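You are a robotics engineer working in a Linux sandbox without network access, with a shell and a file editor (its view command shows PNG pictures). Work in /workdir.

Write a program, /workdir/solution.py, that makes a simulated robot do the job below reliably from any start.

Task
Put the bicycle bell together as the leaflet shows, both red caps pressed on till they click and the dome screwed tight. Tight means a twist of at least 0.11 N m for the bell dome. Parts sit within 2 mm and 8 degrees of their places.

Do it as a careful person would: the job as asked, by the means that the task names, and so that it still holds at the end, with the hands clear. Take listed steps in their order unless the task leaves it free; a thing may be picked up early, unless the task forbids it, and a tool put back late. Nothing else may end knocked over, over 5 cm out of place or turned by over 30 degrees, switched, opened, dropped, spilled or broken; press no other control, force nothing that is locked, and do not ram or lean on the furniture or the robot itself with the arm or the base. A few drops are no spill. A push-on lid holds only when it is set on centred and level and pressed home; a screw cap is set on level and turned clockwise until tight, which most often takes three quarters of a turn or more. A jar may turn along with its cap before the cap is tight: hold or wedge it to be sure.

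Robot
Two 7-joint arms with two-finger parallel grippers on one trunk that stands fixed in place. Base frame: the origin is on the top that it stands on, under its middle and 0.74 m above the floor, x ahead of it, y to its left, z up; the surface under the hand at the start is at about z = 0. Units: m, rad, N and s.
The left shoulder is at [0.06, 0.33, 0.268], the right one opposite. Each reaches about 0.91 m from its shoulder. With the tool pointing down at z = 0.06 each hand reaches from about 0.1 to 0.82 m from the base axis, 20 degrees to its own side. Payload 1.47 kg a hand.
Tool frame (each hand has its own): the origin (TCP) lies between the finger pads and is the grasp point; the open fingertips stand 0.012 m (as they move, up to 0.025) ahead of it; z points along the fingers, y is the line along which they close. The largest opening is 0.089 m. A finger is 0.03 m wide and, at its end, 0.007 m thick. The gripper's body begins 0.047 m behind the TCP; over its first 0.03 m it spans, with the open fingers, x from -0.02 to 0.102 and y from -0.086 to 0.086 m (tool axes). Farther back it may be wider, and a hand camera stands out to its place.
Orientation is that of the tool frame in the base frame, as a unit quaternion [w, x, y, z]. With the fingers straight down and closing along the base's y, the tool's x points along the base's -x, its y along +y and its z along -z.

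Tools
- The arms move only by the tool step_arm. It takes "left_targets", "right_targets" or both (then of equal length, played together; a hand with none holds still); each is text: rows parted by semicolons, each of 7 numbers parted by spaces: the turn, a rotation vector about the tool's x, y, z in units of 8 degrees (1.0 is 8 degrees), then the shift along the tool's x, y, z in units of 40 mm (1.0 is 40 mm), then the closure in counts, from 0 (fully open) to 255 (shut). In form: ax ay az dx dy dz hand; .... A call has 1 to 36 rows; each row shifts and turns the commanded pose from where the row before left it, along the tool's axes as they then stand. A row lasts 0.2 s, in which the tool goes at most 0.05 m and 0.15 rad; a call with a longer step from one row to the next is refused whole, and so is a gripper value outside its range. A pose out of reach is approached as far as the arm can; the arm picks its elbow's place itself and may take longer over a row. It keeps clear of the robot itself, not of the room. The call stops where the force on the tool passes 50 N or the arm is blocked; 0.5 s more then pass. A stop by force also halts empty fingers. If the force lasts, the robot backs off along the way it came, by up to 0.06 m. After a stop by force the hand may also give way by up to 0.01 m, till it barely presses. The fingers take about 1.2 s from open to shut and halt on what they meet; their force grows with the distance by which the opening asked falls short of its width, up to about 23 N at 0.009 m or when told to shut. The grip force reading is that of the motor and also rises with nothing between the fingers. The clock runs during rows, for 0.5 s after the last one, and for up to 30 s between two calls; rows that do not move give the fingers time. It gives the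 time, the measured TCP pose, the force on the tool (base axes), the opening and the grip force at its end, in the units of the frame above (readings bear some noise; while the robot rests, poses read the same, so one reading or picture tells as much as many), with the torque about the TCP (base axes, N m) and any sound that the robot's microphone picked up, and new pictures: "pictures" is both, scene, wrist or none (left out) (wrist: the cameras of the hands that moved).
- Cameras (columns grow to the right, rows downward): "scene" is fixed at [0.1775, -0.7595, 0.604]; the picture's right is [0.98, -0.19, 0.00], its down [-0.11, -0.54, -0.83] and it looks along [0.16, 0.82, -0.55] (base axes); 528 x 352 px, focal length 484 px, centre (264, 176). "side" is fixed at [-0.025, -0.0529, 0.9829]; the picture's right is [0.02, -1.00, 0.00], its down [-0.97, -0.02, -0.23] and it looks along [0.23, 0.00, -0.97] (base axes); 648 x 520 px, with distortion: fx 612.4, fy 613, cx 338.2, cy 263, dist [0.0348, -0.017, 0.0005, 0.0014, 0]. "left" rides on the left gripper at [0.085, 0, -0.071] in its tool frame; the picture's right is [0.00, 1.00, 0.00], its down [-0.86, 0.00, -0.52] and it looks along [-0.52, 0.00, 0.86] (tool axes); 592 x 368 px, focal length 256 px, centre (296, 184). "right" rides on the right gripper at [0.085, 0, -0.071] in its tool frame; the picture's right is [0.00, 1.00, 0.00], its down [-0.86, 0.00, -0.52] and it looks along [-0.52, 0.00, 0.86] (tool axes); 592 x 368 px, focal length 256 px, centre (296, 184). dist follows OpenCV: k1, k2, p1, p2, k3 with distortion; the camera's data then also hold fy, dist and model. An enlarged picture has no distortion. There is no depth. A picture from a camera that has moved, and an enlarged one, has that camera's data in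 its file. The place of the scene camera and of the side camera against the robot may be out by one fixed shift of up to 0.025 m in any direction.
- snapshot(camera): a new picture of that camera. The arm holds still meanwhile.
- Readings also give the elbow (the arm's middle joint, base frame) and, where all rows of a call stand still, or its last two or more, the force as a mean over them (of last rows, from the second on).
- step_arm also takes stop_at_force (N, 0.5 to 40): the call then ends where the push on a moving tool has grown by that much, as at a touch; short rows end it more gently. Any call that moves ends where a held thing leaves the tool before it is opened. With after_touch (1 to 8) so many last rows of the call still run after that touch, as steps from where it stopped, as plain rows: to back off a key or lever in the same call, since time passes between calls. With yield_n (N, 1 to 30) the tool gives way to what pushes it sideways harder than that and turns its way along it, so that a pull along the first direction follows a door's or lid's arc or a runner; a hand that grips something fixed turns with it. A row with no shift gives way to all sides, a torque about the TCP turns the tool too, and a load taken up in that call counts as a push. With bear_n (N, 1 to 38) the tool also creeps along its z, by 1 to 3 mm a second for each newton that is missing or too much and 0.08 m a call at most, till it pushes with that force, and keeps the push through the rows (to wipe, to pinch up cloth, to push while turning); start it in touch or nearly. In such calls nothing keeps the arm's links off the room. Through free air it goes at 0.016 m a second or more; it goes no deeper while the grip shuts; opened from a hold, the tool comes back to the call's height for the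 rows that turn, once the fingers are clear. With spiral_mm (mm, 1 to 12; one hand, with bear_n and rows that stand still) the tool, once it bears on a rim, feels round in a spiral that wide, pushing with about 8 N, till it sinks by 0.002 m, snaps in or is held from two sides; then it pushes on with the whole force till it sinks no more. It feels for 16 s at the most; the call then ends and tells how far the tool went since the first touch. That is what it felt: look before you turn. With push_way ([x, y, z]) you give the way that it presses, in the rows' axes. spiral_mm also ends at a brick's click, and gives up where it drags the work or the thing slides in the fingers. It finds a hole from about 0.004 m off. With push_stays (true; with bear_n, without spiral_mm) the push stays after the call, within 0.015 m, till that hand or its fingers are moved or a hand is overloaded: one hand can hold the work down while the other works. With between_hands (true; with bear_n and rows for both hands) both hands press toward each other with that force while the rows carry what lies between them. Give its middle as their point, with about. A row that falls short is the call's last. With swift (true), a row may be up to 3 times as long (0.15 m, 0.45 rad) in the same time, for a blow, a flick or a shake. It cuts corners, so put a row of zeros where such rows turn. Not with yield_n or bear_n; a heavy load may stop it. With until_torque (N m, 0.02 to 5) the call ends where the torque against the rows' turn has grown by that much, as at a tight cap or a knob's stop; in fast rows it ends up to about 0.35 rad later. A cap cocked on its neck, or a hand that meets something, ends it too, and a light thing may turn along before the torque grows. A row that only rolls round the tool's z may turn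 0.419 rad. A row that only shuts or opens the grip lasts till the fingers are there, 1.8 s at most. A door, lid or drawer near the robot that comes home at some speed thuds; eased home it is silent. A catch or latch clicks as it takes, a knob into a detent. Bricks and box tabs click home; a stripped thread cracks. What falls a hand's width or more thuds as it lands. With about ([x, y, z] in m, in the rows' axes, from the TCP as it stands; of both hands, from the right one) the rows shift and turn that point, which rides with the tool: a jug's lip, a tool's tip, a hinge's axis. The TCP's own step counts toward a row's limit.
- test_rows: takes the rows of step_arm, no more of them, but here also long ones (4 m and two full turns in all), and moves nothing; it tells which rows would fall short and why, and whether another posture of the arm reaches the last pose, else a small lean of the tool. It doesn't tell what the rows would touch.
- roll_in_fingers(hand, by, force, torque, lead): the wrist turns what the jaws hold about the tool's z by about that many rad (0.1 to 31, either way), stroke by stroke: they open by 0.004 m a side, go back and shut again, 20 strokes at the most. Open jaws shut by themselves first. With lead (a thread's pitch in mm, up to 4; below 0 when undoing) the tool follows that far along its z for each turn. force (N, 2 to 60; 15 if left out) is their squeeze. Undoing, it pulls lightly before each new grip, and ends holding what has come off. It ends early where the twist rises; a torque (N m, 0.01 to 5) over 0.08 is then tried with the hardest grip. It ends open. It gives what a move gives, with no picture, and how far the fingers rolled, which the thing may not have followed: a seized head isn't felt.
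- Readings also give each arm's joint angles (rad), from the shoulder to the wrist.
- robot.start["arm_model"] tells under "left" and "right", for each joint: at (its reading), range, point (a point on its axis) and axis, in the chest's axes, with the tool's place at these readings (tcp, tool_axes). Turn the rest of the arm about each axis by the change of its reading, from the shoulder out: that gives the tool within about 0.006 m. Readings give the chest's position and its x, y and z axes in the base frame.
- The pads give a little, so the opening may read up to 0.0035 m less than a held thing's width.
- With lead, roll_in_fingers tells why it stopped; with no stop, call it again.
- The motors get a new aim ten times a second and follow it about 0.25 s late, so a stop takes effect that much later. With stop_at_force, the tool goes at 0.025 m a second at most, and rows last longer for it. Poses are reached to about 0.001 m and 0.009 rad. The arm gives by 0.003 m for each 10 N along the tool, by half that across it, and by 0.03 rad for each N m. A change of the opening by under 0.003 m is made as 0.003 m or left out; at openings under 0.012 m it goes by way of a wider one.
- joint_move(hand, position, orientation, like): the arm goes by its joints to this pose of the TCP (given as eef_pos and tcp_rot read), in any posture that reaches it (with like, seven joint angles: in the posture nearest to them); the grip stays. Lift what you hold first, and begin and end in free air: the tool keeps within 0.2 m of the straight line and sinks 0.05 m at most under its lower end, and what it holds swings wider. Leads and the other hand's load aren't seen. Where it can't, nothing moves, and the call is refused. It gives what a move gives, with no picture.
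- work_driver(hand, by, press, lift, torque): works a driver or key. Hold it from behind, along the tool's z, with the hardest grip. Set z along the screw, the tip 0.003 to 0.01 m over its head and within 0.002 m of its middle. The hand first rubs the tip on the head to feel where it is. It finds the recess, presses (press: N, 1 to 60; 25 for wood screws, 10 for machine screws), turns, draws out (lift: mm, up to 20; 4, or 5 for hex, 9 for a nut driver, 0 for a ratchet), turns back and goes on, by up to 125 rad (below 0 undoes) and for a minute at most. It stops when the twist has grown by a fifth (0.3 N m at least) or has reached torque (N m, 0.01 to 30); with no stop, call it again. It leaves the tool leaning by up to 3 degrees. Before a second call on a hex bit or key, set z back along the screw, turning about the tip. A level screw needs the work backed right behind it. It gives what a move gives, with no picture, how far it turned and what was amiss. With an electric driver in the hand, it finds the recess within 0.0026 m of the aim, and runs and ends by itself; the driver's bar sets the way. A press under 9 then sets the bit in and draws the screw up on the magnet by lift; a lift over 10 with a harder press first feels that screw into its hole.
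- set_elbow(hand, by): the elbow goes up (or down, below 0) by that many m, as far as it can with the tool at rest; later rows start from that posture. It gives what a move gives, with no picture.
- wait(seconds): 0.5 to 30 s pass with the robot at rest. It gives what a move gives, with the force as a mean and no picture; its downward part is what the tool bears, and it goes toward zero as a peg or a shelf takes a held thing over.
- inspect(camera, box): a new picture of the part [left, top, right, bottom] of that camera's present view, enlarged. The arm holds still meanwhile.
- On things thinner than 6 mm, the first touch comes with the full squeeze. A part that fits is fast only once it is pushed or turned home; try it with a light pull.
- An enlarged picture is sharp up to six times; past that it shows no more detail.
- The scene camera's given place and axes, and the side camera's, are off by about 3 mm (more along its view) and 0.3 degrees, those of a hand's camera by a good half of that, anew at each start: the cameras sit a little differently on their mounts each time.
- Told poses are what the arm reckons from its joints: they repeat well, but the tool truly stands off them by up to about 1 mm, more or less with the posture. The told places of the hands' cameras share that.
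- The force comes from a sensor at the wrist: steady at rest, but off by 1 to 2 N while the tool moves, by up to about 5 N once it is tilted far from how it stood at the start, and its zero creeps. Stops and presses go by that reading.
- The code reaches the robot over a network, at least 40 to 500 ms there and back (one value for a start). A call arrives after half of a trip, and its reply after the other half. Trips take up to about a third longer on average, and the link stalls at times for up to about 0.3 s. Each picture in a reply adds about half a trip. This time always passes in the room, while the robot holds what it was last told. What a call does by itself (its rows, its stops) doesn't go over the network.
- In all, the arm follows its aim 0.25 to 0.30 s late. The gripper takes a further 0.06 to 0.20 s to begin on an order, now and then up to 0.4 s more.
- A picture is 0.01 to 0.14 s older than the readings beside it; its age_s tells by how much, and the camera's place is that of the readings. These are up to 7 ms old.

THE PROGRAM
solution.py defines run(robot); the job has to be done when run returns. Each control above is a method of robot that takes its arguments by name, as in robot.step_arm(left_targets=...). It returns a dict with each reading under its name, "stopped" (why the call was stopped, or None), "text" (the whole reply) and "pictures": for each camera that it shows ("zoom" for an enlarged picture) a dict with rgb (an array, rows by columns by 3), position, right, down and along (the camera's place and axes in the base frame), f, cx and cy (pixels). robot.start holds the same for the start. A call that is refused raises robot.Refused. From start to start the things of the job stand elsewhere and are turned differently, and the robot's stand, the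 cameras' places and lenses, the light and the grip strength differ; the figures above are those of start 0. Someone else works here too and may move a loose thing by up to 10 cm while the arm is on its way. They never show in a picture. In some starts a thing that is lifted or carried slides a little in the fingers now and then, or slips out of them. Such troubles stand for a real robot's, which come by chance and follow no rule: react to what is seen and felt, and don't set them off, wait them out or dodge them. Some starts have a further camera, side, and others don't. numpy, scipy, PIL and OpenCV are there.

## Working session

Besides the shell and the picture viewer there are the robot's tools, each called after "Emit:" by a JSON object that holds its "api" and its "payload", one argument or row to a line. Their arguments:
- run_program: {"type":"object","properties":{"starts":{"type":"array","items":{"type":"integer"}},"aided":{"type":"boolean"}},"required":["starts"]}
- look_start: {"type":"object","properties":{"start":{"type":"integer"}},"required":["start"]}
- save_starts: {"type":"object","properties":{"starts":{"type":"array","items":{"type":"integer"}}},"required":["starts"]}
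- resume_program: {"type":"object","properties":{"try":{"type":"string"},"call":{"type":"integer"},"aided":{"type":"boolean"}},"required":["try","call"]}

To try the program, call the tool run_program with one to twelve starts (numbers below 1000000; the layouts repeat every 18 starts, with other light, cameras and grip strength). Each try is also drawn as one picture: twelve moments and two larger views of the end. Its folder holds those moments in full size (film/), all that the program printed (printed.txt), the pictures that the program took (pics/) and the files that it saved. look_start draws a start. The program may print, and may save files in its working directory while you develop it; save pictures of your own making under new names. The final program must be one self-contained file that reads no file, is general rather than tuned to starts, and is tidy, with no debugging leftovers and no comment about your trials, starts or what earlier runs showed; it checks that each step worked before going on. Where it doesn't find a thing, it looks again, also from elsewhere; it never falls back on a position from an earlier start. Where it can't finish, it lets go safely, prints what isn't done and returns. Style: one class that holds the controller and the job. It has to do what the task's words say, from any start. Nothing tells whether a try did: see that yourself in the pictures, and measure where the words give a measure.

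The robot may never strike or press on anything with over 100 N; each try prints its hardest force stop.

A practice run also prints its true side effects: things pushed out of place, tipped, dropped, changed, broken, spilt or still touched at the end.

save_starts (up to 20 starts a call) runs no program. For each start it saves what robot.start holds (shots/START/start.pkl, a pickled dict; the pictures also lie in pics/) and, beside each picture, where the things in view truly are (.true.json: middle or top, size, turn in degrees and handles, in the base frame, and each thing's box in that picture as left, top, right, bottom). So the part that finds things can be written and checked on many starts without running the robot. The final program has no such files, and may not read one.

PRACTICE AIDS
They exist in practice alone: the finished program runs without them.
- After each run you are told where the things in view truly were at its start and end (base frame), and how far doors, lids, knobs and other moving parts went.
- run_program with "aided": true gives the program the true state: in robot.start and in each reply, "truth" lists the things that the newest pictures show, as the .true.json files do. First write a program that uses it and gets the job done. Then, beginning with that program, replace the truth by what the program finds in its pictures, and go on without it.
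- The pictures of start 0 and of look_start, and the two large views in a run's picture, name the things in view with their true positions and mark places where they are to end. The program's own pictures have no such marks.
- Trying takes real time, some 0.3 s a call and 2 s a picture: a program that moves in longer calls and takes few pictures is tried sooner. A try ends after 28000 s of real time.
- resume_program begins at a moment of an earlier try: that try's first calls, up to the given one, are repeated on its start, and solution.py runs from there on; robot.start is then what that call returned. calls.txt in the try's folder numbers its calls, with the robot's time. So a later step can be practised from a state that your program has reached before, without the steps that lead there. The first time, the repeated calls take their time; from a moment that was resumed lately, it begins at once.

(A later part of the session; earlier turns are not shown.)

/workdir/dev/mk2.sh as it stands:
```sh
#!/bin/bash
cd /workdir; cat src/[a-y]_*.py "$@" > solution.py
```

Emit:
{"api": "run_program", "payload": {
  "starts": [700,701,702,703,704,705,706,707,708,709,710,711]
}}

```text
start 700: the program ran to its end; ended at 598 s after 362 calls; force stops 0; side effects: none; picture: runs/038_start700/film.png
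truly, at the start (base frame, m): thumb lever middle [0.327, 0.109, 0.027], turned -95.0 degrees; white gear middle [0.266, 0.116, 0.025], turned -95.0 degrees; yellow striker rotor middle [0.218, 0.12, 0.029], turned -95.0 degrees; brass striker ring middle [0.176, -0.172, 0.024], turned -104.0 degrees; brass striker ring middle [0.163, -0.222, 0.024], turned -104.0 degrees; red peg cap middle [0.131, -0.16, 0.024], turned -104.0 degrees; red peg cap middle [0.119, -0.211, 0.024], turned -104.0 degrees; bell dome middle [0.329, 0.002, 0.015], turned -153.0 degrees; bell leaflet middle [0.53, -0.029, 0.133], turned -93.0 degrees; rusty sprocket middle [0.293, -0.372, 0.026], turned -90.0 degrees; black sprocket middle [0.217, -0.336, 0.026], turned -90.0 degrees; red knurled ring middle [0.293, -0.452, 0.026], turned -90.0 degrees; gold sprocket middle [0.217, -0.412, 0.026], turned -90.0 degrees; sprocket board middle [0.255, -0.412, 0.014], turned -90.0 degrees; dome board middle [0.185, -0.201, 0.013], turned -104.0 degrees; new silver sprocket middle [0.217, -0.488, 0.026], turned -90.0 degrees
truly, at the end (base frame, m): thumb lever middle [0.213, -0.064, 0.079], turned -90.0 degrees; white gear middle [0.235, -0.074, 0.077], turned -145.0 degrees; yellow striker rotor middle [0.235, -0.06, 0.084], turned -78.0 degrees; brass striker ring middle [0.231, -0.045, 0.087], turned 73.0 degrees; brass striker ring middle [0.239, -0.075, 0.087], turned -69.0 degrees; red peg cap middle [0.232, -0.045, 0.093], turned 105.0 degrees; red peg cap middle [0.238, -0.075, 0.092], turned -63.0 degrees; bell dome middle [0.251, -0.056, 0.088], turned 16.0 degrees
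Stopped: the dome does not sit on its seat.
Not done: dome.

start 701: the program ran to its end; ended at 776 s after 421 calls; force stops 0; side effects: none; picture: runs/038_start701/film.png
truly, at the start (base frame, m): thumb lever middle [0.331, 0.186, 0.027], turned -97.0 degrees; white gear middle [0.27, 0.196, 0.025], turned -97.0 degrees; yellow striker rotor middle [0.222, 0.202, 0.029], turned -97.0 degrees; brass striker ring middle [0.271, -0.088, 0.024], turned -96.0 degrees; brass striker ring middle [0.266, -0.14, 0.024], turned -96.0 degrees; red peg cap middle [0.225, -0.083, 0.024], turned -96.0 degrees; red peg cap middle [0.22, -0.135, 0.024], turned -96.0 degrees; bell dome middle [0.103, 0.024, 0.015], turned 59.0 degrees; bell leaflet middle [0.523, -0.025, 0.133], turned -88.0 degrees; dome board middle [0.284, -0.116, 0.013], turned -96.0 degrees; gear board middle [0.282, 0.194, 0.014], turned -97.0 degrees; rusty sprocket middle [0.293, -0.272, 0.026], turned -90.0 degrees; black sprocket middle [0.217, -0.236, 0.026], turned -90.0 degrees; red knurled ring middle [0.293, -0.352, 0.026], turned -90.0 degrees; gold sprocket middle [0.217, -0.312, 0.026], turned -90.0 degrees; sprocket board middle [0.255, -0.312, 0.014], turned -90.0 degrees
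truly, at the end (base frame, m): thumb lever middle [0.212, 0.036, 0.079], turned -90.0 degrees; white gear middle [0.235, 0.026, 0.077], turned -144.0 degrees; yellow striker rotor middle [0.235, 0.04, 0.084], turned -90.0 degrees; brass striker ring middle [0.235, 0.055, 0.087], turned -56.0 degrees; brass striker ring middle [0.234, 0.026, 0.087], turned -96.0 degrees; red peg cap middle [0.235, 0.056, 0.093], turned -56.0 degrees; red peg cap middle [0.235, 0.025, 0.093], turned -61.0 degrees; bell dome middle [0.235, 0.04, 0.094], turned -3.0 degrees
The bell is put together.

start 702: the program ran to its end; ended at 838 s after 430 calls; force stops 0; side effects: none; picture: runs/038_start702/film.png
truly, at the start (base frame, m): thumb lever middle [0.3, 0.122, 0.027], turned -97.0 degrees; white gear middle [0.239, 0.132, 0.025], turned -97.0 degrees; yellow striker rotor middle [0.192, 0.138, 0.029], turned -97.0 degrees; brass striker ring middle [0.2, -0.179, 0.024], turned -95.0 degrees; brass striker ring middle [0.195, -0.231, 0.024], turned -95.0 degrees; red peg cap middle [0.154, -0.175, 0.024], turned -95.0 degrees; red peg cap middle [0.149, -0.227, 0.024], turned -95.0 degrees; bell dome middle [0.102, -0.016, 0.015], turned 172.0 degrees; bell leaflet middle [0.499, -0.132, 0.133], turned -88.0 degrees; rusty sprocket middle [0.293, -0.372, 0.026], turned -90.0 degrees; black sprocket middle [0.217, -0.336, 0.026], turned -90.0 degrees; dome board middle [0.214, -0.207, 0.013], turned -95.0 degrees; red knurled ring middle [0.293, -0.452, 0.026], turned -90.0 degrees; gear board middle [0.251, 0.13, 0.014], turned -97.0 degrees; gold sprocket middle [0.217, -0.412, 0.026], turned -90.0 degrees; sprocket board middle [0.255, -0.412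, 0.014], turned -90.0 degrees
truly, at the end (base frame, m): thumb lever middle [0.212, -0.064, 0.079], turned -90.0 degrees; white gear middle [0.235, -0.074, 0.077], turned -146.0 degrees; yellow striker rotor middle [0.235, -0.06, 0.084], turned -90.0 degrees; brass striker ring middle [0.236, -0.044, 0.087], turned 1.0 degrees; brass striker ring middle [0.235, -0.075, 0.087], turned -54.0 degrees; red peg cap middle [0.235, -0.044, 0.093], turned 69.0 degrees; red peg cap middle [0.235, -0.075, 0.093], turned -55.0 degrees; bell dome middle [0.235, -0.06, 0.094], turned 55.0 degrees
The bell is put together.

start 703: the program ran to its end; ended at 692 s after 410 calls; force stops 0; side effects: none; picture: runs/038_start703/film.png
truly, at the start (base frame, m): thumb lever middle [0.272, 0.14, 0.027], turned -72.0 degrees; white gear middle [0.212, 0.123, 0.025], turned -72.0 degrees; yellow striker rotor middle [0.167, 0.109, 0.029], turned -72.0 degrees; brass striker ring middle [0.219, -0.181, 0.024], turned -99.0 degrees; brass striker ring middle [0.211, -0.232, 0.024], turned -99.0 degrees; red peg cap middle [0.174, -0.174, 0.024], turned -99.0 degrees; red peg cap middle [0.165, -0.225, 0.024], turned -99.0 degrees; bell dome middle [0.13, -0.027, 0.015], turned 137.0 degrees; bell leaflet middle [0.533, 0.045, 0.133], turned -99.0 degrees; rusty sprocket middle [0.293, -0.372, 0.026], turned -90.0 degrees; black sprocket middle [0.217, -0.336, 0.026], turned -90.0 degrees; dome board middle [0.231, -0.209, 0.013], turned -99.0 degrees; red knurled ring middle [0.293, -0.452, 0.026], turned -90.0 degrees; gold sprocket middle [0.217, -0.412, 0.026], turned -90.0 degrees; sprocket board middle [0.255, -0.412, 0.014], turned -90.0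 degrees; gear board middle [0.224, 0.127, 0.014], turned -72.0 degrees
truly, at the end (base frame, m): thumb lever middle [0.213, -0.064, 0.079], turned -89.0 degrees; white gear middle [0.235, -0.074, 0.077], turned 180.0 degrees; yellow striker rotor middle [0.235, -0.06, 0.084], turned 88.0 degrees; brass striker ring middle [0.236, -0.044, 0.087], turned -96.0 degrees; brass striker ring middle [0.235, -0.074, 0.087], turned -77.0 degrees; red peg cap middle [0.235, -0.044, 0.093], turned 68.0 degrees; red peg cap middle [0.235, -0.075, 0.093], turned -52.0 degrees; bell dome middle [0.235, -0.06, 0.094], turned 145.0 degrees
The bell is put together.

start 704: the program ran to its end; ended at 806 s after 428 calls; force stops 0; side effects: none; picture: runs/038_start704/film.png
truly, at the start (base frame, m): thumb lever middle [0.232, 0.093, 0.027], turned -98.0 degrees; white gear middle [0.172, 0.104, 0.025], turned -98.0 degrees; yellow striker rotor middle [0.124, 0.111, 0.029], turned -98.0 degrees; brass striker ring middle [0.285, -0.182, 0.024], turned -87.0 degrees; brass striker ring middle [0.288, -0.234, 0.024], turned -87.0 degrees; red peg cap middle [0.239, -0.184, 0.024], turned -87.0 degrees; red peg cap middle [0.242, -0.236, 0.024], turned -87.0 degrees; bell dome middle [0.068, -0.106, 0.015], turned 142.0 degrees; bell leaflet middle [0.537, -0.085, 0.133], turned -81.0 degrees; rusty sprocket middle [0.293, -0.372, 0.026], turned -90.0 degrees; gear board middle [0.184, 0.102, 0.014], turned -98.0 degrees; black sprocket middle [0.217, -0.336, 0.026], turned -90.0 degrees; dome board middle [0.302, -0.207, 0.013], turned -87.0 degrees; red knurled ring middle [0.293, -0.452, 0.026], turned -90.0 degrees; gold sprocket middle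 [0.217, -0.412, 0.026], turned -90.0 degrees; sprocket board middle [0.255, -0.412, 0.014], turned -90.0 degrees
truly, at the end (base frame, m): thumb lever middle [0.212, -0.064, 0.079], turned -92.0 degrees; white gear middle [0.235, -0.074, 0.077], turned -145.0 degrees; yellow striker rotor middle [0.235, -0.06, 0.084], turned -92.0 degrees; brass striker ring middle [0.235, -0.044, 0.087], turned -43.0 degrees; brass striker ring middle [0.234, -0.075, 0.087], turned -19.0 degrees; red peg cap middle [0.236, -0.044, 0.093], turned -112.0 degrees; red peg cap middle [0.234, -0.075, 0.093], turned 175.0 degrees; bell dome middle [0.235, -0.06, 0.094], turned -138.0 degrees
The bell is put together.

start 705: the program ran to its end; ended at 640 s after 406 calls; force stops 0; side effects: none; picture: runs/038_start705/film.png
truly, at the start (base frame, m): thumb lever middle [0.272, 0.092, 0.027], turned -114.0 degrees; white gear middle [0.217, 0.119, 0.025], turned -114.0 degrees; yellow striker rotor middle [0.173, 0.139, 0.029], turned -114.0 degrees; brass striker ring middle [0.254, -0.167, 0.024], turned -83.0 degrees; brass striker ring middle [0.26, -0.219, 0.024], turned -83.0 degrees; red peg cap middle [0.208, -0.173, 0.024], turned -83.0 degrees; red peg cap middle [0.215, -0.225, 0.024], turned -83.0 degrees; bell dome middle [0.105, -0.103, 0.015], turned 58.0 degrees; bell leaflet middle [0.529, -0.141, 0.133], turned -102.0 degrees; rusty sprocket middle [0.293, -0.372, 0.026], turned -90.0 degrees; gear board middle [0.228, 0.114, 0.014], turned -114.0 degrees; dome board middle [0.273, -0.191, 0.013], turned -83.0 degrees; black sprocket middle [0.217, -0.336, 0.026], turned -90.0 degrees; red knurled ring middle [0.293, -0.452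, 0.026], turned -90.0 degrees; sprocket board middle [0.255, -0.412, 0.014], turned -90.0 degrees; gold sprocket middle [0.217, -0.412, 0.026], turned -90.0 degrees
truly, at the end (base frame, m): thumb lever middle [0.213, -0.064, 0.079], turned -87.0 degrees; white gear middle [0.235, -0.074, 0.077], turned -145.0 degrees; yellow striker rotor middle [0.235, -0.06, 0.084], turned -90.0 degrees; brass striker ring middle [0.235, -0.045, 0.087], turned -36.0 degrees; brass striker ring middle [0.235, -0.074, 0.087], turned -106.0 degrees; red peg cap middle [0.235, -0.044, 0.093], turned -108.0 degrees; red peg cap middle [0.235, -0.075, 0.093], turned -38.0 degrees; bell dome middle [0.235, -0.06, 0.094], turned 114.0 degrees
The bell is put together.

start 706: the program ran to its end; ended at 756 s after 430 calls; force stops 0; side effects: none; picture: runs/038_start706/film.png
truly, at the start (base frame, m): thumb lever middle [0.237, 0.083, 0.027], turned -94.0 degrees; white gear middle [0.176, 0.089, 0.025], turned -94.0 degrees; yellow striker rotor middle [0.128, 0.092, 0.029], turned -94.0 degrees; brass striker ring middle [0.163, -0.169, 0.024], turned -92.0 degrees; brass striker ring middle [0.161, -0.221, 0.024], turned -92.0 degrees; red peg cap middle [0.117, -0.168, 0.024], turned -92.0 degrees; red peg cap middle [0.115, -0.22, 0.024], turned -92.0 degrees; bell dome middle [0.254, -0.249, 0.022], turned -96.0 degrees; bell leaflet middle [0.506, 0.016, 0.133], turned -92.0 degrees; gear board middle [0.188, 0.088, 0.014], turned -94.0 degrees; rusty sprocket middle [0.293, -0.372, 0.026], turned -90.0 degrees; black sprocket middle [0.217, -0.336, 0.026], turned -90.0 degrees; red knurled ring middle [0.293, -0.452, 0.026], turned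 -90.0 degrees; gold sprocket middle [0.217, -0.412, 0.026], turned -90.0 degrees; sprocket board middle [0.255, -0.412, 0.014], turned -90.0 degrees; new silver sprocket middle [0.217, -0.488, 0.026], turned -90.0 degrees
truly, at the end (base frame, m): thumb lever middle [0.212, -0.064, 0.079], turned -91.0 degrees; white gear middle [0.235, -0.074, 0.077], turned -161.0 degrees; yellow striker rotor middle [0.235, -0.06, 0.084], turned -91.0 degrees; brass striker ring middle [0.235, -0.045, 0.087], turned 159.0 degrees; brass striker ring middle [0.235, -0.076, 0.087], turned -68.0 degrees; red peg cap middle [0.235, -0.044, 0.093], turned 101.0 degrees; red peg cap middle [0.235, -0.075, 0.093], turned -66.0 degrees; bell dome middle [0.235, -0.06, 0.094], turned -16.0 degrees
Hitch: the lever has slipped out of the fingers.
The bell is put together.

start 707: the program ran to its end; ended at 801 s after 410 calls; force stops 0; side effects: none; picture: runs/038_start707/film.png
truly, at the start (base frame, m): thumb lever middle [0.245, 0.079, 0.027], turned -101.0 degrees; white gear middle [0.185, 0.094, 0.025], turned -101.0 degrees; yellow striker rotor middle [0.138, 0.103, 0.029], turned -101.0 degrees; brass striker ring middle [0.224, -0.182, 0.024], turned -92.0 degrees; brass striker ring middle [0.223, -0.234, 0.024], turned -92.0 degrees; red peg cap middle [0.177, -0.233, 0.024], turned -92.0 degrees; bell dome middle [0.35, 0.013, 0.015], turned -156.0 degrees; cassette leaflet middle [0.504, -0.62, 0.133], turned -90.0 degrees; bell leaflet middle [0.536, -0.158, 0.133], turned -90.0 degrees; red knurled ring middle [0.293, -0.452, 0.026], turned -90.0 degrees; rusty sprocket middle [0.293, -0.372, 0.026], turned -90.0 degrees; sprocket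 board middle [0.255, -0.412, 0.014], turned -90.0 degrees; gold sprocket middle [0.217, -0.412, 0.026], turned -90.0 degrees; black sprocket middle [0.217, -0.336, 0.026], turned -90.0 degrees
truly, at the end (base frame, m): thumb lever middle [0.212, -0.064, 0.079], turned -90.0 degrees; white gear middle [0.235, -0.074, 0.077], turned -147.0 degrees; yellow striker rotor middle [0.235, -0.06, 0.084], turned -93.0 degrees; brass striker ring middle [0.237, -0.044, 0.087], turned -94.0 degrees; brass striker ring middle [0.234, -0.074, 0.087], turned -7.0 degrees; red peg cap middle [0.236, -0.044, 0.093], turned 148.0 degrees; red peg cap middle [0.234, -0.075, 0.093], turned -45.0 degrees; bell dome middle [0.235, -0.06, 0.094], turned 165.0 degrees
The bell is put together.

start 708: the program ran to its end; ended at 792 s after 401 calls; force stops 0; side effects: none; picture: runs/038_start708/film.png
truly, at the start (base frame, m): thumb lever middle [0.22, 0.178, 0.027], turned -67.0 degrees; white gear middle [0.162, 0.155, 0.025], turned -67.0 degrees; yellow striker rotor middle [0.118, 0.136, 0.029], turned -67.0 degrees; brass striker ring middle [0.212, -0.09, 0.024], turned -95.0 degrees; brass striker ring middle [0.207, -0.141, 0.024], turned -95.0 degrees; red peg cap middle [0.166, -0.085, 0.024], turned -95.0 degrees; red peg cap middle [0.162, -0.137, 0.024], turned -95.0 degrees; bell dome middle [0.327, 0.011, 0.015], turned 28.0 degrees; bell leaflet middle [0.515, -0.049, 0.133], turned -83.0 degrees; dome board middle [0.226, -0.117, 0.013], turned -95.0 degrees; rusty sprocket middle [0.293, -0.272, 0.026], turned -90.0 degrees; black sprocket middle [0.217, -0.236, 0.026], turned -90.0 degrees; gear board middle [0.173, 0.16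, 0.014], turned -67.0 degrees; red knurled ring middle [0.293, -0.352, 0.026], turned -90.0 degrees; gold sprocket middle [0.217, -0.312, 0.026], turned -90.0 degrees; sprocket board middle [0.255, -0.312, 0.014], turned -90.0 degrees
truly, at the end (base frame, m): thumb lever middle [0.212, 0.036, 0.079], turned -90.0 degrees; white gear middle [0.235, 0.026, 0.077], turned -144.0 degrees; yellow striker rotor middle [0.235, 0.04, 0.084], turned 89.0 degrees; brass striker ring middle [0.235, 0.056, 0.087], turned -53.0 degrees; brass striker ring middle [0.235, 0.025, 0.087], turned -121.0 degrees; red peg cap middle [0.235, 0.056, 0.093], turned -118.0 degrees; red peg cap middle [0.235, 0.025, 0.093], turned -144.0 degrees; bell dome middle [0.235, 0.04, 0.094], turned 81.0 degrees
The bell is put together.

start 709: the program ran to its end; ended at 653 s after 399 calls; force stops 0; side effects: none; picture: runs/038_start709/film.png
truly, at the start (base frame, m): thumb lever middle [0.291, 0.131, 0.027], turned -69.0 degrees; white gear middle [0.233, 0.111, 0.025], turned -69.0 degrees; yellow striker rotor middle [0.188, 0.094, 0.029], turned -69.0 degrees; brass striker ring middle [0.248, -0.193, 0.024], turned -93.0 degrees; brass striker ring middle [0.246, -0.245, 0.024], turned -93.0 degrees; red peg cap middle [0.202, -0.191, 0.024], turned -93.0 degrees; red peg cap middle [0.2, -0.243, 0.024], turned -93.0 degrees; bell dome middle [0.081, -0.164, 0.015], turned -27.0 degrees; bell leaflet middle [0.515, 0.009, 0.133], turned -101.0 degrees; dome board middle [0.263, -0.22, 0.013], turned -93.0 degrees; gear board middle [0.244, 0.116, 0.014], turned -69.0 degrees; rusty sprocket middle [0.293, -0.372, 0.026], turned -90.0 degrees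; black sprocket middle [0.217, -0.336, 0.026], turned -90.0 degrees; gold sprocket middle [0.217, -0.412, 0.026], turned -90.0 degrees; red knurled ring middle [0.293, -0.452, 0.026], turned -90.0 degrees; sprocket board middle [0.255, -0.412, 0.014], turned -90.0 degrees
truly, at the end (base frame, m): thumb lever middle [0.212, -0.064, 0.079], turned -91.0 degrees; white gear middle [0.235, -0.074, 0.077], turned -179.0 degrees; yellow striker rotor middle [0.235, -0.06, 0.084], turned -89.0 degrees; brass striker ring middle [0.235, -0.044, 0.087], turned -48.0 degrees; brass striker ring middle [0.235, -0.075, 0.087], turned 170.0 degrees; red peg cap middle [0.235, -0.044, 0.093], turned -116.0 degrees; red peg cap middle [0.235, -0.075, 0.093], turned -44.0 degrees; bell dome middle [0.235, -0.06, 0.094], turned -95.0 degrees
The bell is put together.

start 710: the program ran to its end; ended at 689 s after 405 calls; force stops 0; side effects: none; picture: runs/038_start710/film.png
truly, at the start (base frame, m): thumb lever middle [0.272, 0.08, 0.027], turned -105.0 degrees; white gear middle [0.214, 0.098, 0.025], turned -105.0 degrees; yellow striker rotor middle [0.167, 0.111, 0.029], turned -105.0 degrees; brass striker ring middle [0.255, -0.161, 0.024], turned -67.0 degrees; brass striker ring middle [0.276, -0.209, 0.024], turned -67.0 degrees; red peg cap middle [0.213, -0.179, 0.024], turned -67.0 degrees; red peg cap middle [0.233, -0.227, 0.024], turned -67.0 degrees; bell dome middle [0.066, -0.088, 0.015], turned -78.0 degrees; bell leaflet middle [0.545, 0.011, 0.133], turned -79.0 degrees; rusty sprocket middle [0.293, -0.372, 0.026], turned -90.0 degrees; dome board middle [0.28, -0.179, 0.013], turned -67.0 degrees; black sprocket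 middle [0.217, -0.336, 0.026], turned -90.0 degrees; red knurled ring middle [0.293, -0.452, 0.026], turned -90.0 degrees; sprocket board middle [0.255, -0.412, 0.014], turned -90.0 degrees; gold sprocket middle [0.217, -0.412, 0.026], turned -90.0 degrees; new silver sprocket middle [0.217, -0.488, 0.026], turned -90.0 degrees
truly, at the end (base frame, m): thumb lever middle [0.212, -0.064, 0.079], turned -87.0 degrees; white gear middle [0.235, -0.074, 0.077], turned -145.0 degrees; yellow striker rotor middle [0.235, -0.06, 0.084], turned -89.0 degrees; brass striker ring middle [0.235, -0.045, 0.087], turned 6.0 degrees; brass striker ring middle [0.236, -0.074, 0.087], turned 2.0 degrees; red peg cap middle [0.235, -0.044, 0.093], turned -87.0 degrees; red peg cap middle [0.235, -0.075, 0.093], turned -164.0 degrees; bell dome middle [0.235, -0.06, 0.094], turned -1.0 degrees
The bell is put together.

start 711: the program ran to its end; ended at 697 s after 410 calls; force stops 0; side effects: none; picture: runs/038_start711/film.png
truly, at the start (base frame, m): thumb lever middle [0.267, 0.194, 0.027], turned -108.0 degrees; white gear middle [0.209, 0.214, 0.025], turned -108.0 degrees; yellow striker rotor middle [0.164, 0.229, 0.029], turned -108.0 degrees; brass striker ring middle [0.224, -0.082, 0.024], turned -86.0 degrees; brass striker ring middle [0.228, -0.133, 0.024], turned -86.0 degrees; red peg cap middle [0.179, -0.085, 0.024], turned -86.0 degrees; red peg cap middle [0.182, -0.137, 0.024], turned -86.0 degrees; bell dome middle [0.308, 0.013, 0.015], turned -158.0 degrees; bell leaflet middle [0.51, 0.048, 0.133], turned -79.0 degrees; rusty sprocket middle [0.293, -0.272, 0.026], turned -90.0 degrees; dome board middle [0.242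, -0.106, 0.013], turned -86.0 degrees; black sprocket middle [0.217, -0.236, 0.026], turned -90.0 degrees; sprocket board middle [0.255, -0.312, 0.014], turned -90.0 degrees; gold sprocket middle [0.217, -0.312, 0.026], turned -90.0 degrees; gear board middle [0.221, 0.211, 0.014], turned -108.0 degrees; new silver sprocket middle [0.217, -0.388, 0.026], turned -90.0 degrees
truly, at the end (base frame, m): thumb lever middle [0.212, 0.036, 0.079], turned -90.0 degrees; white gear middle [0.235, 0.026, 0.077], turned -162.0 degrees; yellow striker rotor middle [0.235, 0.04, 0.084], turned 89.0 degrees; brass striker ring middle [0.236, 0.056, 0.087], turned -112.0 degrees; brass striker ring middle [0.235, 0.026, 0.087], turned -111.0 degrees; red peg cap middle [0.235, 0.056, 0.093], turned -108.0 degrees; red peg cap middle [0.235, 0.025, 0.093], turned -108.0 degrees; bell dome middle [0.235, 0.04, 0.094], turned -127.0 degrees
The bell is put together.
```

```bash
cd /workdir; cp solution.py dev/clean_v2.py; rm -rf src_v7; cp -r src src_v7; tail -62 runs/038_start700/calls.txt | cut -c1-120 | tr '\n' ';'; ls runs/038_start700/pics | tail -30 | tr '\n' ' '
```

```text
301 484.4 s step_arm;302 485.8 s joint_move;303 486.0 s test_rows;304 487.4 s step_arm;305 487.6 s inspect;306 493.4 s step_arm;307 493.6 s inspect;308 498.8 s step_arm;309 499.9 s step_arm;310 502.0 s joint_move;311 502.2 s test_rows;312 505.6 s step_arm;313 505.9 s inspect;314 512.0 s step_arm;315 512.2 s inspect;316 513.4 s step_arm;317 516.4 s step_arm;318 518.6 s step_arm;319 520.4 s step_arm;320 522.5 s step_arm;321 522.7 s inspect;322 525.5 s step_arm;323 526.7 s step_arm;324 529.0 s joint_move;325 529.3 s test_rows;326 530.2 s step_arm;327 530.4 s inspect;328 536.1 s step_arm;329 536.3 s inspect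;330 536.7 s inspect;331 538.4 s step_arm;332 544.5 s step_arm;333 544.7 s inspect;334 545.8 s step_arm;335 547.3 s step_arm;336 553.2 s step_arm;337 553.5 s inspect;338 554.6 s step_arm;339 556.1 s step_arm;340 562.7 s step_arm;341 562.9 s inspect;342 565.1 s step_arm;343 566.4 s step_arm;344 569.2 s step_arm;345 571.4 s step_arm;346 574.5 s step_arm;347 576.2 s step_arm;348 579.5 s step_arm;349 581.4 s step_arm;350 582.5 s step_arm;351 583.9 s step_arm;352 585.3 s step_arm;353 586.5 s step_arm;354 588.3 s step_arm;355 590.5 s step_arm;356 590.7 s inspect;357 592.0 s step_arm;358 592.3 s inspect;359 593.6 s step_arm;360 593.8 s inspect;361 595.2 s step_arm;362 597.5 s joint_move;342_zoom.json 342_zoom.png 348_zoom.json 348_zoom.png 350_zoom.json 350_zoom.png 356_zoom.json 356_zoom.png 358_zoom.json 358_zoom.png 365_zoom.json 365_zoom.png 371_zoom.json 371_zoom.png 373_zoom.json 373_zoom.png 374_zoom.json 374_zoom.png 378_zoom.json 378_zoom.png 382_zoom.json 382_zoom.png 386_zoom.json 386_zoom.png 402_zoom.json 402_zoom.png 404_zoom.json 404_zoom.png 406_zoom.json 406_zoom.png 
```

View /workdir/runs/038_start700/film.png

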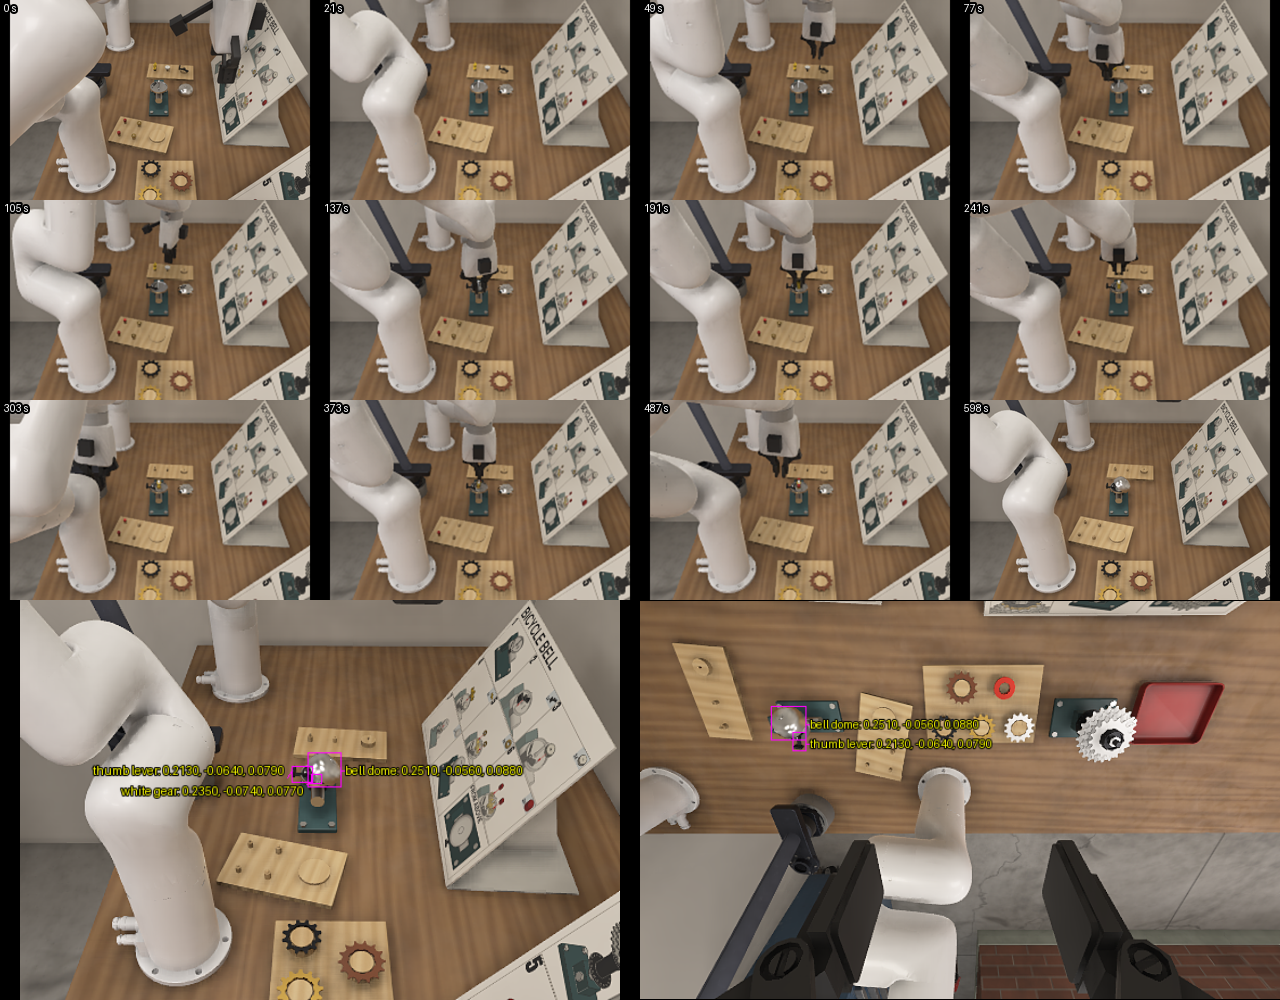

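```bash
cd /workdir; cat dev/sheet.py; python3 - <<'E'
import cv2,glob,numpy as np
fs=sorted(glob.glob('/workdir/runs/038_start700/pics/*_zoom.png'))[-12:]
ims=[]
for f in fs:
    im=cv2.imread(f); im=cv2.resize(im,(480,298),interpolation=cv2.INTER_AREA); cv2.putText(im,f.split('/')[-1][:3],(5,20),0,0.7,(0,255,255),2); ims.append(im)
cv2.imwrite('/workdir/v/d700.png',np.vstack([np.hstack(ims[i:i+3]) for i in range(0,12,3)]))
E
```

```text
import sys,pickle,cv2,numpy as np,glob
def latest(): return sorted(glob.glob('/workdir/runs/*'))[-1]
def load(run=None):
    run = latest() if run is None else sorted(glob.glob(f'/workdir/runs/{int(run):03d}_*'))[0]
    return pickle.load(open(run+'/log.pkl','rb'))
def sheet(ims,names=None,cols=3,out='/workdir/v/a.png',scale=1.0):
    H=max(i.shape[0] for i in ims);W=max(i.shape[1] for i in ims)
    t=[]
    for k,im in enumerate(ims):
        c=np.zeros((H,W,3),np.uint8);c[:im.shape[0],:im.shape[1]]=im
        if scale!=1: c=cv2.resize(c,None,fx=scale,fy=scale,interpolation=cv2.INTER_AREA if scale<1 else cv2.INTER_CUBIC)
        if names: cv2.putText(c,str(names[k]),(4,16),0,0.55,(0,255,0),1,cv2.LINE_AA)
        t.append(c)
    while len(t)%cols: t.append(np.zeros_like(t[0]))
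    cv2.imwrite(out,np.vstack([np.hstack(t[i:i+cols]) for i in range(0,len(t),cols)])[...,::-1])
if __name__=='__main__':
    a=sys.argv
    L=load(a[1] if len(a)>1 and a[1]!='-' else None)
    idx=list(range(len(L)))
    if len(a)>2: idx=eval('idx['+a[2]+']') if ':' in a[2] else eval('['+a[2]+']')
    sheet([L[i]['rgb'] for i in idx],[f"{i} {L[i]['name']}" for i in idx],int(a[3]) if len(a)>3 else 3,scale=float(a[4]) if len(a)>4 else 1)
    print(len(L))
```

View /workdir/v/d700.png

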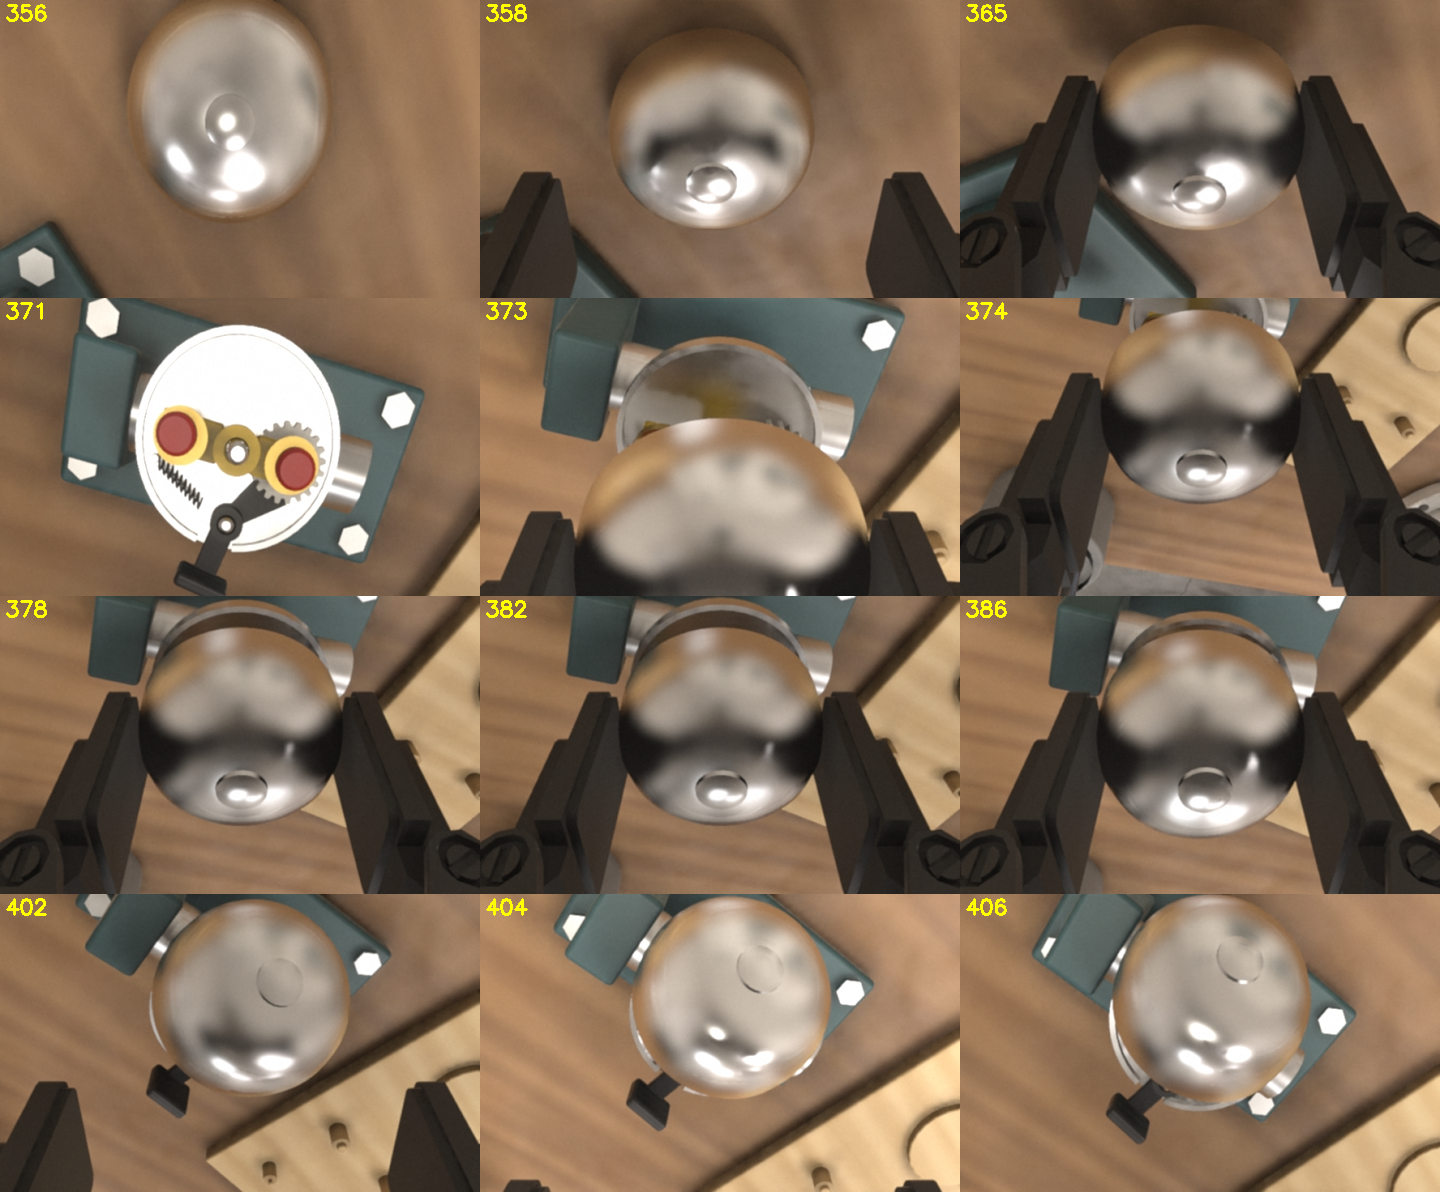

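```bash
cd /workdir; sed -i "s/^DROP = .*/DROP = {}; LAST = ''; NEAR = 0.2; FORCE_DRAG = 0.0; BACK = 0.0/" dev/dbg.py; dev/mk2.sh dev/dbg.py; tail -c 700 solution.py | head -5
```

```text
 return getattr(self._r, k)
    def joint_move(self, **k):
        try: return self._r.joint_move(**k)
        except self._r.Refused as e:
            WHY[0] = str(e)[:150]; raise
```

Emit:
{"api": "run_program", "payload": {
  "starts": [700]
}}

```text
start 700: the program ran to its end; ended at 897 s after 470 calls; force stops 0; side effects: none; picture: runs/039_start700/film.png
truly, at the start (base frame, m): thumb lever middle [0.327, 0.109, 0.027], turned -95.0 degrees; white gear middle [0.266, 0.116, 0.025], turned -95.0 degrees; yellow striker rotor middle [0.218, 0.12, 0.029], turned -95.0 degrees; brass striker ring middle [0.176, -0.172, 0.024], turned -104.0 degrees; brass striker ring middle [0.163, -0.222, 0.024], turned -104.0 degrees; red peg cap middle [0.131, -0.16, 0.024], turned -104.0 degrees; red peg cap middle [0.119, -0.211, 0.024], turned -104.0 degrees; bell dome middle [0.329, 0.002, 0.015], turned -153.0 degrees; bell leaflet middle [0.53, -0.029, 0.133], turned -93.0 degrees; rusty sprocket middle [0.293, -0.372, 0.026], turned -90.0 degrees; black sprocket middle [0.217, -0.336, 0.026], turned -90.0 degrees; red knurled ring middle [0.293, -0.452, 0.026], turned -90.0 degrees; gold sprocket middle [0.217, -0.412, 0.026], turned -90.0 degrees; sprocket board middle [0.255, -0.412, 0.014], turned -90.0 degrees; dome board middle [0.185, -0.201, 0.013], turned -104.0 degrees; new silver sprocket middle [0.217, -0.488, 0.026], turned -90.0 degrees
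truly, at the end (base frame, m): thumb lever middle [0.212, -0.064, 0.079], turned -91.0 degrees; white gear middle [0.235, -0.074, 0.077], turned -145.0 degrees; yellow striker rotor middle [0.235, -0.06, 0.084], turned -90.0 degrees; brass striker ring middle [0.235, -0.045, 0.087], turned -130.0 degrees; brass striker ring middle [0.235, -0.074, 0.087], turned -80.0 degrees; red peg cap middle [0.235, -0.044, 0.093], turned 91.0 degrees; red peg cap middle [0.235, -0.075, 0.093], turned -77.0 degrees; bell dome middle [0.235, -0.06, 0.094], turned 166.0 degrees
The bell is put together.
```

```bash
cd /workdir; cp dev/clean_v2.py solution.py; dev/tr.sh 039 700 "== pick dome" 1 42; grep -c . runs/039_start700/trace.txt; grep HITCH runs/039_start700/trace.txt; grep -n "^DOME" -A8 src/a_geo.py; sed -n 1,86p src/b_vis.py
```

```text
== pick dome
 plans 408 3.7s [(0.3, 'r', 0, 48, 0), (0.4, 'r', 0, 24, 0), (0.9, 'r', 0, 216, 0)]
667 move r [196.8 -59.2 140. ] 80 err [-0.5 -0.3 -0.3] F [0.6 0.3 -0.2] w 12.8 
669 move r [196.8 -59.2 190. ] 80 err [0.1 -0. -0.3] F [0.2 0.2 -0.1] w 12.8 
670 swing r [299. -59.4 189.8] 63 err [0.1 1.6 -0. ] F [0.3 0.2 -0.3] w 12.8 [48 -16 1 140 -1 59 -14] 
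673 move r [299.1 -59.4 145. ] 63 err [0.2 0.1 -0. ] F [0.4 -0. -0.2] w 68.4 
679 move r [331.4 2.7 60.7] 63 err [-0.2 0.2 0.1] F [0.3 0.2 -0.3] w 68.4 
 cross_sight dome v[105, 106] at [328.59 1.81 -1.12] yaw -0.0 tilt 2.5 q 0.89 d [-2.71 0.4 -1.48 0.32 0.28 -0. ]
680 move r [328.8 2.2 56. ] 63 err [0. 0.3 -0.1] F [0.5 -0. -0.4] w 68.4 
684 move r [328.8 2.2 24. ] 63 err [-0.3 -0.4 -0.1] F [0.5 -0.3 -0.5] w 68.4 
686 move r [328.9 2.2 24. ] 63 err [-0.3 -0.3 -0.4] F [0.6 -0.2 -0.4] w 56.8 
687 move r [328.9 2.2 24. ] 63 err [-0.3 -0.3 -0.4] F [0.6 -0.2 -0.6] w 56.8 
690 move r [328.8 2.2 44. ] 63 err [-0.2 0.2 0.3] F [0.5 -0. 0.1] w 56.8 
 fit dome v[107] at [328.97 1.79 19.1 ] yaw 48.1 tilt 2.0 q 0.83 d [-0.53 0.02 0.14 -0.74 1.95 -0. ]
692 move r [299.1 -59.4 145. ] 63 err [-0. 0.3 -0.1] F [0.7 0.1 -0. ] w 56.8 
== place dome [0.01 -0. 24.55 178.13 23.38 2.87]
694 move r [299.1 -59.4 190. ] 63 err [-0.8 0.1 -0.7] F [0.6 -0.2 0.3] w 56.8 
696 swing r [166.4 -78.5 200. ] 15 err [-0.5 -0.2 -0.1] F [0.2 -0.5 0.3] w 56.8 [64 -41 4 156 1 63 51] 
697 move r [166.4 -78.5 200. ] 15 err [-0.2 -0.3 -0.1] F [0.4 -0.4 0.2] w 56.8 
703 move r [234. -60.3 151. ] 15 err [-0.3 -0.2 -0.1] F [0.4 -0.4 -0.1] w 56.8 
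 fit dome v[110] at [234.39 -59.99 126.45] yaw -0.1 tilt 0.3 q 0.87 d [-0.14 -0.05 -0.22 0.27 -0.03 -0. ]
 cross_sight stand v[108, 109] at [234.61 -59.7 71.45] yaw 0.1 tilt 0.0 q 0.82 d [-0.14 0.35 0.02 0. 0.02 0.05]
705 move r [233.8 -59.8 132. ] 15 err [-0.4 0.2 0.6] F [0.4 0.1 0.1] w 56.8 
712 move r [233.8 -59.8 104.5] 15 err [-0. 0.2 -1.8] F [0.6 -0.4 -0.6] w 56.4 [58 -18 0 158 -2 39 45] FAIL stopped in row 28 (right hand): touch
 fit dome v[111] at [235.07 -59.81 81.38] yaw -0.1 tilt 0.5 q 0.87 d [0.26 0.12 -0.35 -0.22 0.71 -0. ]
714 move r [234.1 -59. 106.3] -30 err [-0.2 0.2 -0. ] F [-0.3 -1. -0.6] w 56.4 
715 move r [234.1 -59. 106.3] -30 err [-0.2 0.2 0.1] F [0. -0.6 -0.6] w 65.6 
718 move r [235. -59.6 104.7] 43 err [0.2 0.3 0.3] F [0.7 -0.3 -0.3] w 65.6 
720 move r [235. -59.6 104.6] 43 err [0.4 0.2 -0.1] F [0.5 -0.4 -0.4] w 57.2 
723 move r [235. -59.6 104.7] -47 err [0.6 0. 0.1] F [2.2 1.1 -1.5] w 57.2 
725 move r [235. -59.6 104.6] -47 err [-0.1 -0.4 -0.1] F [-0.2 -0.5 -0.3] w 66.4 
728 move r [235.1 -59.8 104.5] 43 err [-0.2 -0.2 -0.1] F [0.4 -0.1 -0.4] w 66.4 
730 move r [235.1 -59.8 104.4] 43 err [-0.1 -0.1 -0.3] F [0.3 -0.2 -0.6] w 57.2 
734 move r [235.1 -59.8 104.5] -47 err [-0.1 0.2 -0. ] F [-0.3 -0.7 -0.5] w 57.2 
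735 move r [235.1 -59.8 104.4] -47 err [-0.1 0.2 -0.1] F [-0.2 -0.6 -0.4] w 66.4 
738 move r [235.1 -59.8 104.3] 43 err [-0.4 -0.1 -0.1] F [0.5 -0.2 -0.1] w 66.4 
740 move r [235.1 -59.8 104.2] 43 err [-0.4 -0.1 -0.3] F [0.3 -0.2 -0.4] w 57.2 
743 move r [235.1 -59.8 104.3] -47 err [-0.3 0.2 -0. ] F [-0.2 -0.7 -0.3] w 57.2 
745 move r [235.1 -59.8 104.2] -47 err [-0.3 0.2 -0.1] F [-0.3 -0.3 -0.2] w 66.4 
748 move r [235.1 -59.7 104.1] 43 err [0.3 -0.5 0.1] F [0.5 -0.2 -0.4] w 66.4 
750 move r [235.1 -59.7 104. ] 43 err [0.2 -0. -0.1] F [0.4 0.1 -0.5] w 57.2 
754 move r [235.1 -59.7 104.1] -47 err [0. -0.1 0.2] F [0.1 0.2 -1.2] w 57.2 
479
HITCH the lever has slipped out of the fingers
245:DOME_PROFILE = [(29, 0), (29, 4), (28.8, 8), (28.3, 11), (27.5, 14), (26.4, 16.5), (25, 19), (23.3, 21.2),
246-                (21.2, 23.2), (18.5, 25), (15, 26.6), (11, 27.8), (6.25, 28.6)]
247:DOME = [{"hull": np.vstack([circle(r, z)[:, :3] for r, z in DOME_PROFILE])},
248-        marks(circle(6.25, 30), circle(6.25, 30)), rod(6.25, 28.6, 30, "b"), under(marks(circle(28, -0.1))),
249-        *[rod(r0 - 0.3, z0, z1, top=r1 - 0.3) for (r0, z0), (r1, z1) in zip(DOME_PROFILE[::2], DOME_PROFILE[2::2])]]
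250-
251-
# ---------------------------------------------------------------------------------- fitting
# A view holds a picture ("rgb", and smoothed as "soft"), its lens ("f", "centre"), the poses of
# the "camera" and the "tool", and the "screens": (shape, pose) pairs that stand in the way.


def project(view, points):
    local = carry(inverse(view["camera"]), points)
    return view["centre"] + view["f"] * local[..., :2] / local[..., 2:]


def slide(view, where, other, axis):
    """The pose slid along its ray from the camera until it is level with the other along this axis."""
    ray = where[:3, 3] - view["camera"][:3, 3]
    return shift(*ray * ((other - where)[:3, 3] @ axis) / (ray @ axis)) @ where


def crisp(view):
    """The view with soft reflections taken out, for the mirror-bright dome."""
    return {**view, "soft": 2 * (view["soft"] - cv2.GaussianBlur(view["soft"], (0, 0), 2))}


def screened(view, points):
    covered = np.zeros(len(points), bool)
    for shape, where in view["screens"]:
        covered |= hidden(shape, carry(inverse(where), points), carry(inverse(where), view["camera"][:3, 3]))
    return covered


def trace(view, shape, where, whole=False):
    """The shape's visible edge points, their pixels and normals, and how many it could show."""
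    eye = view["camera"][:3, 3]
    edges = outline(shape, carry(inverse(where), eye))
    points = carry(where, edges[:, :3])
    pixels = project(view, points)
    tangents = project(view, carry(where, edges[:, :3] + 0.1 * edges[:, 3:])) - pixels
    normals = tangents[:, ::-1] * [-1, 1] / (np.linalg.norm(tangents, axis=1)[:, None] + 1e-9)
    facing = ~hidden(shape, edges[:, :3], carry(inverse(where), eye))
    framed = ((pixels > 4) & (pixels < np.array(view["rgb"].shape[1::-1]) - 4)).all(1)
    seen = facing & (framed | whole) & ~screened(view, points)
    return points[seen], pixels[seen], normals[seen], facing.sum()


def nearest_edges(view, pixels, normals, span):
    """How far along each normal the nearest clear edge lies, and its contrast."""
    steps = np.arange(-span - 1, span + 1.01, 0.5)
    spots = pixels[:, None] + steps[:, None] * normals[:, None] - 0.5
    across = normals[:, None, ::-1] * [-1, 1]
    profile = sum(cv2.remap(view["soft"], np.float32(spots + side * across), None, cv2.INTER_LINEAR,
                            borderMode=cv2.BORDER_REPLICATE) for side in (-1.5, 0, 1.5)) / 3
    slope = np.linalg.norm(profile[:, 2:] - profile[:, :-2], axis=2)
    peak = (slope[:, 1:-1] >= slope[:, :-2]) & (slope[:, 1:-1] >= slope[:, 2:])
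    merit = np.minimum(slope[:, 1:-1], 0.5) * peak * np.exp(-0.5 * (steps[2:-2] / (0.6 * span)) ** 2)
    rows, best = np.arange(len(pixels)), merit.argmax(1)
    before, top, after = (slope[rows, best + k] for k in range(3))
    offsets = steps[best + 2] + 0.25 * (before - after) / np.minimum(before - 2 * top + after, -1e-6)
    return offsets, np.where(merit.max(1) > 0, top, 0)


def fit(views, shape, guess, slack, start=None, spans=(8, 6, 4, 3, 2.5, 2.5)):
    """Refines a pose against the edges in all views. `slack` is how far it may be from `guess`,
    along and about its own axes. Returns it with the share of its edges that every view shows."""
    where, share = guess if start is None else start, 0.0
    stiffness = np.diag(1 / np.array(slack, float) ** 2)
    for span in spans:
        rates, offsets, weights, share = [], [], [], 1.0
        for view in views:
            points, pixels, normals, total = trace(view, view.get("shape", shape), where)
            if len(points) < 10:
                return where, 0.0
            offset, contrast = nearest_edges(view, pixels, normals, span)
            local = carry(inverse(view["camera"]), points)
            pull = np.column_stack([normals, -(normals * local[:, :2]).sum(1) / local[:, 2]])
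            pull = (pull * view["f"] / local[:, 2:]) @ view["camera"][:3, :3].T @ where[:3, :3]
            rates.append(np.hstack([pull, np.radians(np.cross(carry(inverse(where), points), pull))]))
            offsets.append(offset * (contrast > 0))
            weights.append(np.clip(contrast / 0.4 - 0.2, 0, 1) * min(4, 150 / len(points)))
            share = min(share, np.sum((contrast > 0.16) & (np.abs(offset) < 1.3)) / max(len(points), total / 2))
        rates, offsets, weights = np.vstack(rates), np.concatenate(offsets), np.concatenate(weights)
        gap = inverse(where) @ guess
        gap, step = np.r_[gap[:3, 3], turn_of(gap)], np.zeros(6)
        for _ in range(5):
            trust = weights / (1 + ((offsets - rates @ step) / (span / 3.5)) ** 2)
            step = np.linalg.solve(rates.T * trust @ rates + stiffness, rates.T * trust @ offsets + stiffness @ gap)
        where = where @ pose(step[:3], step[3:])
    return where, share
```

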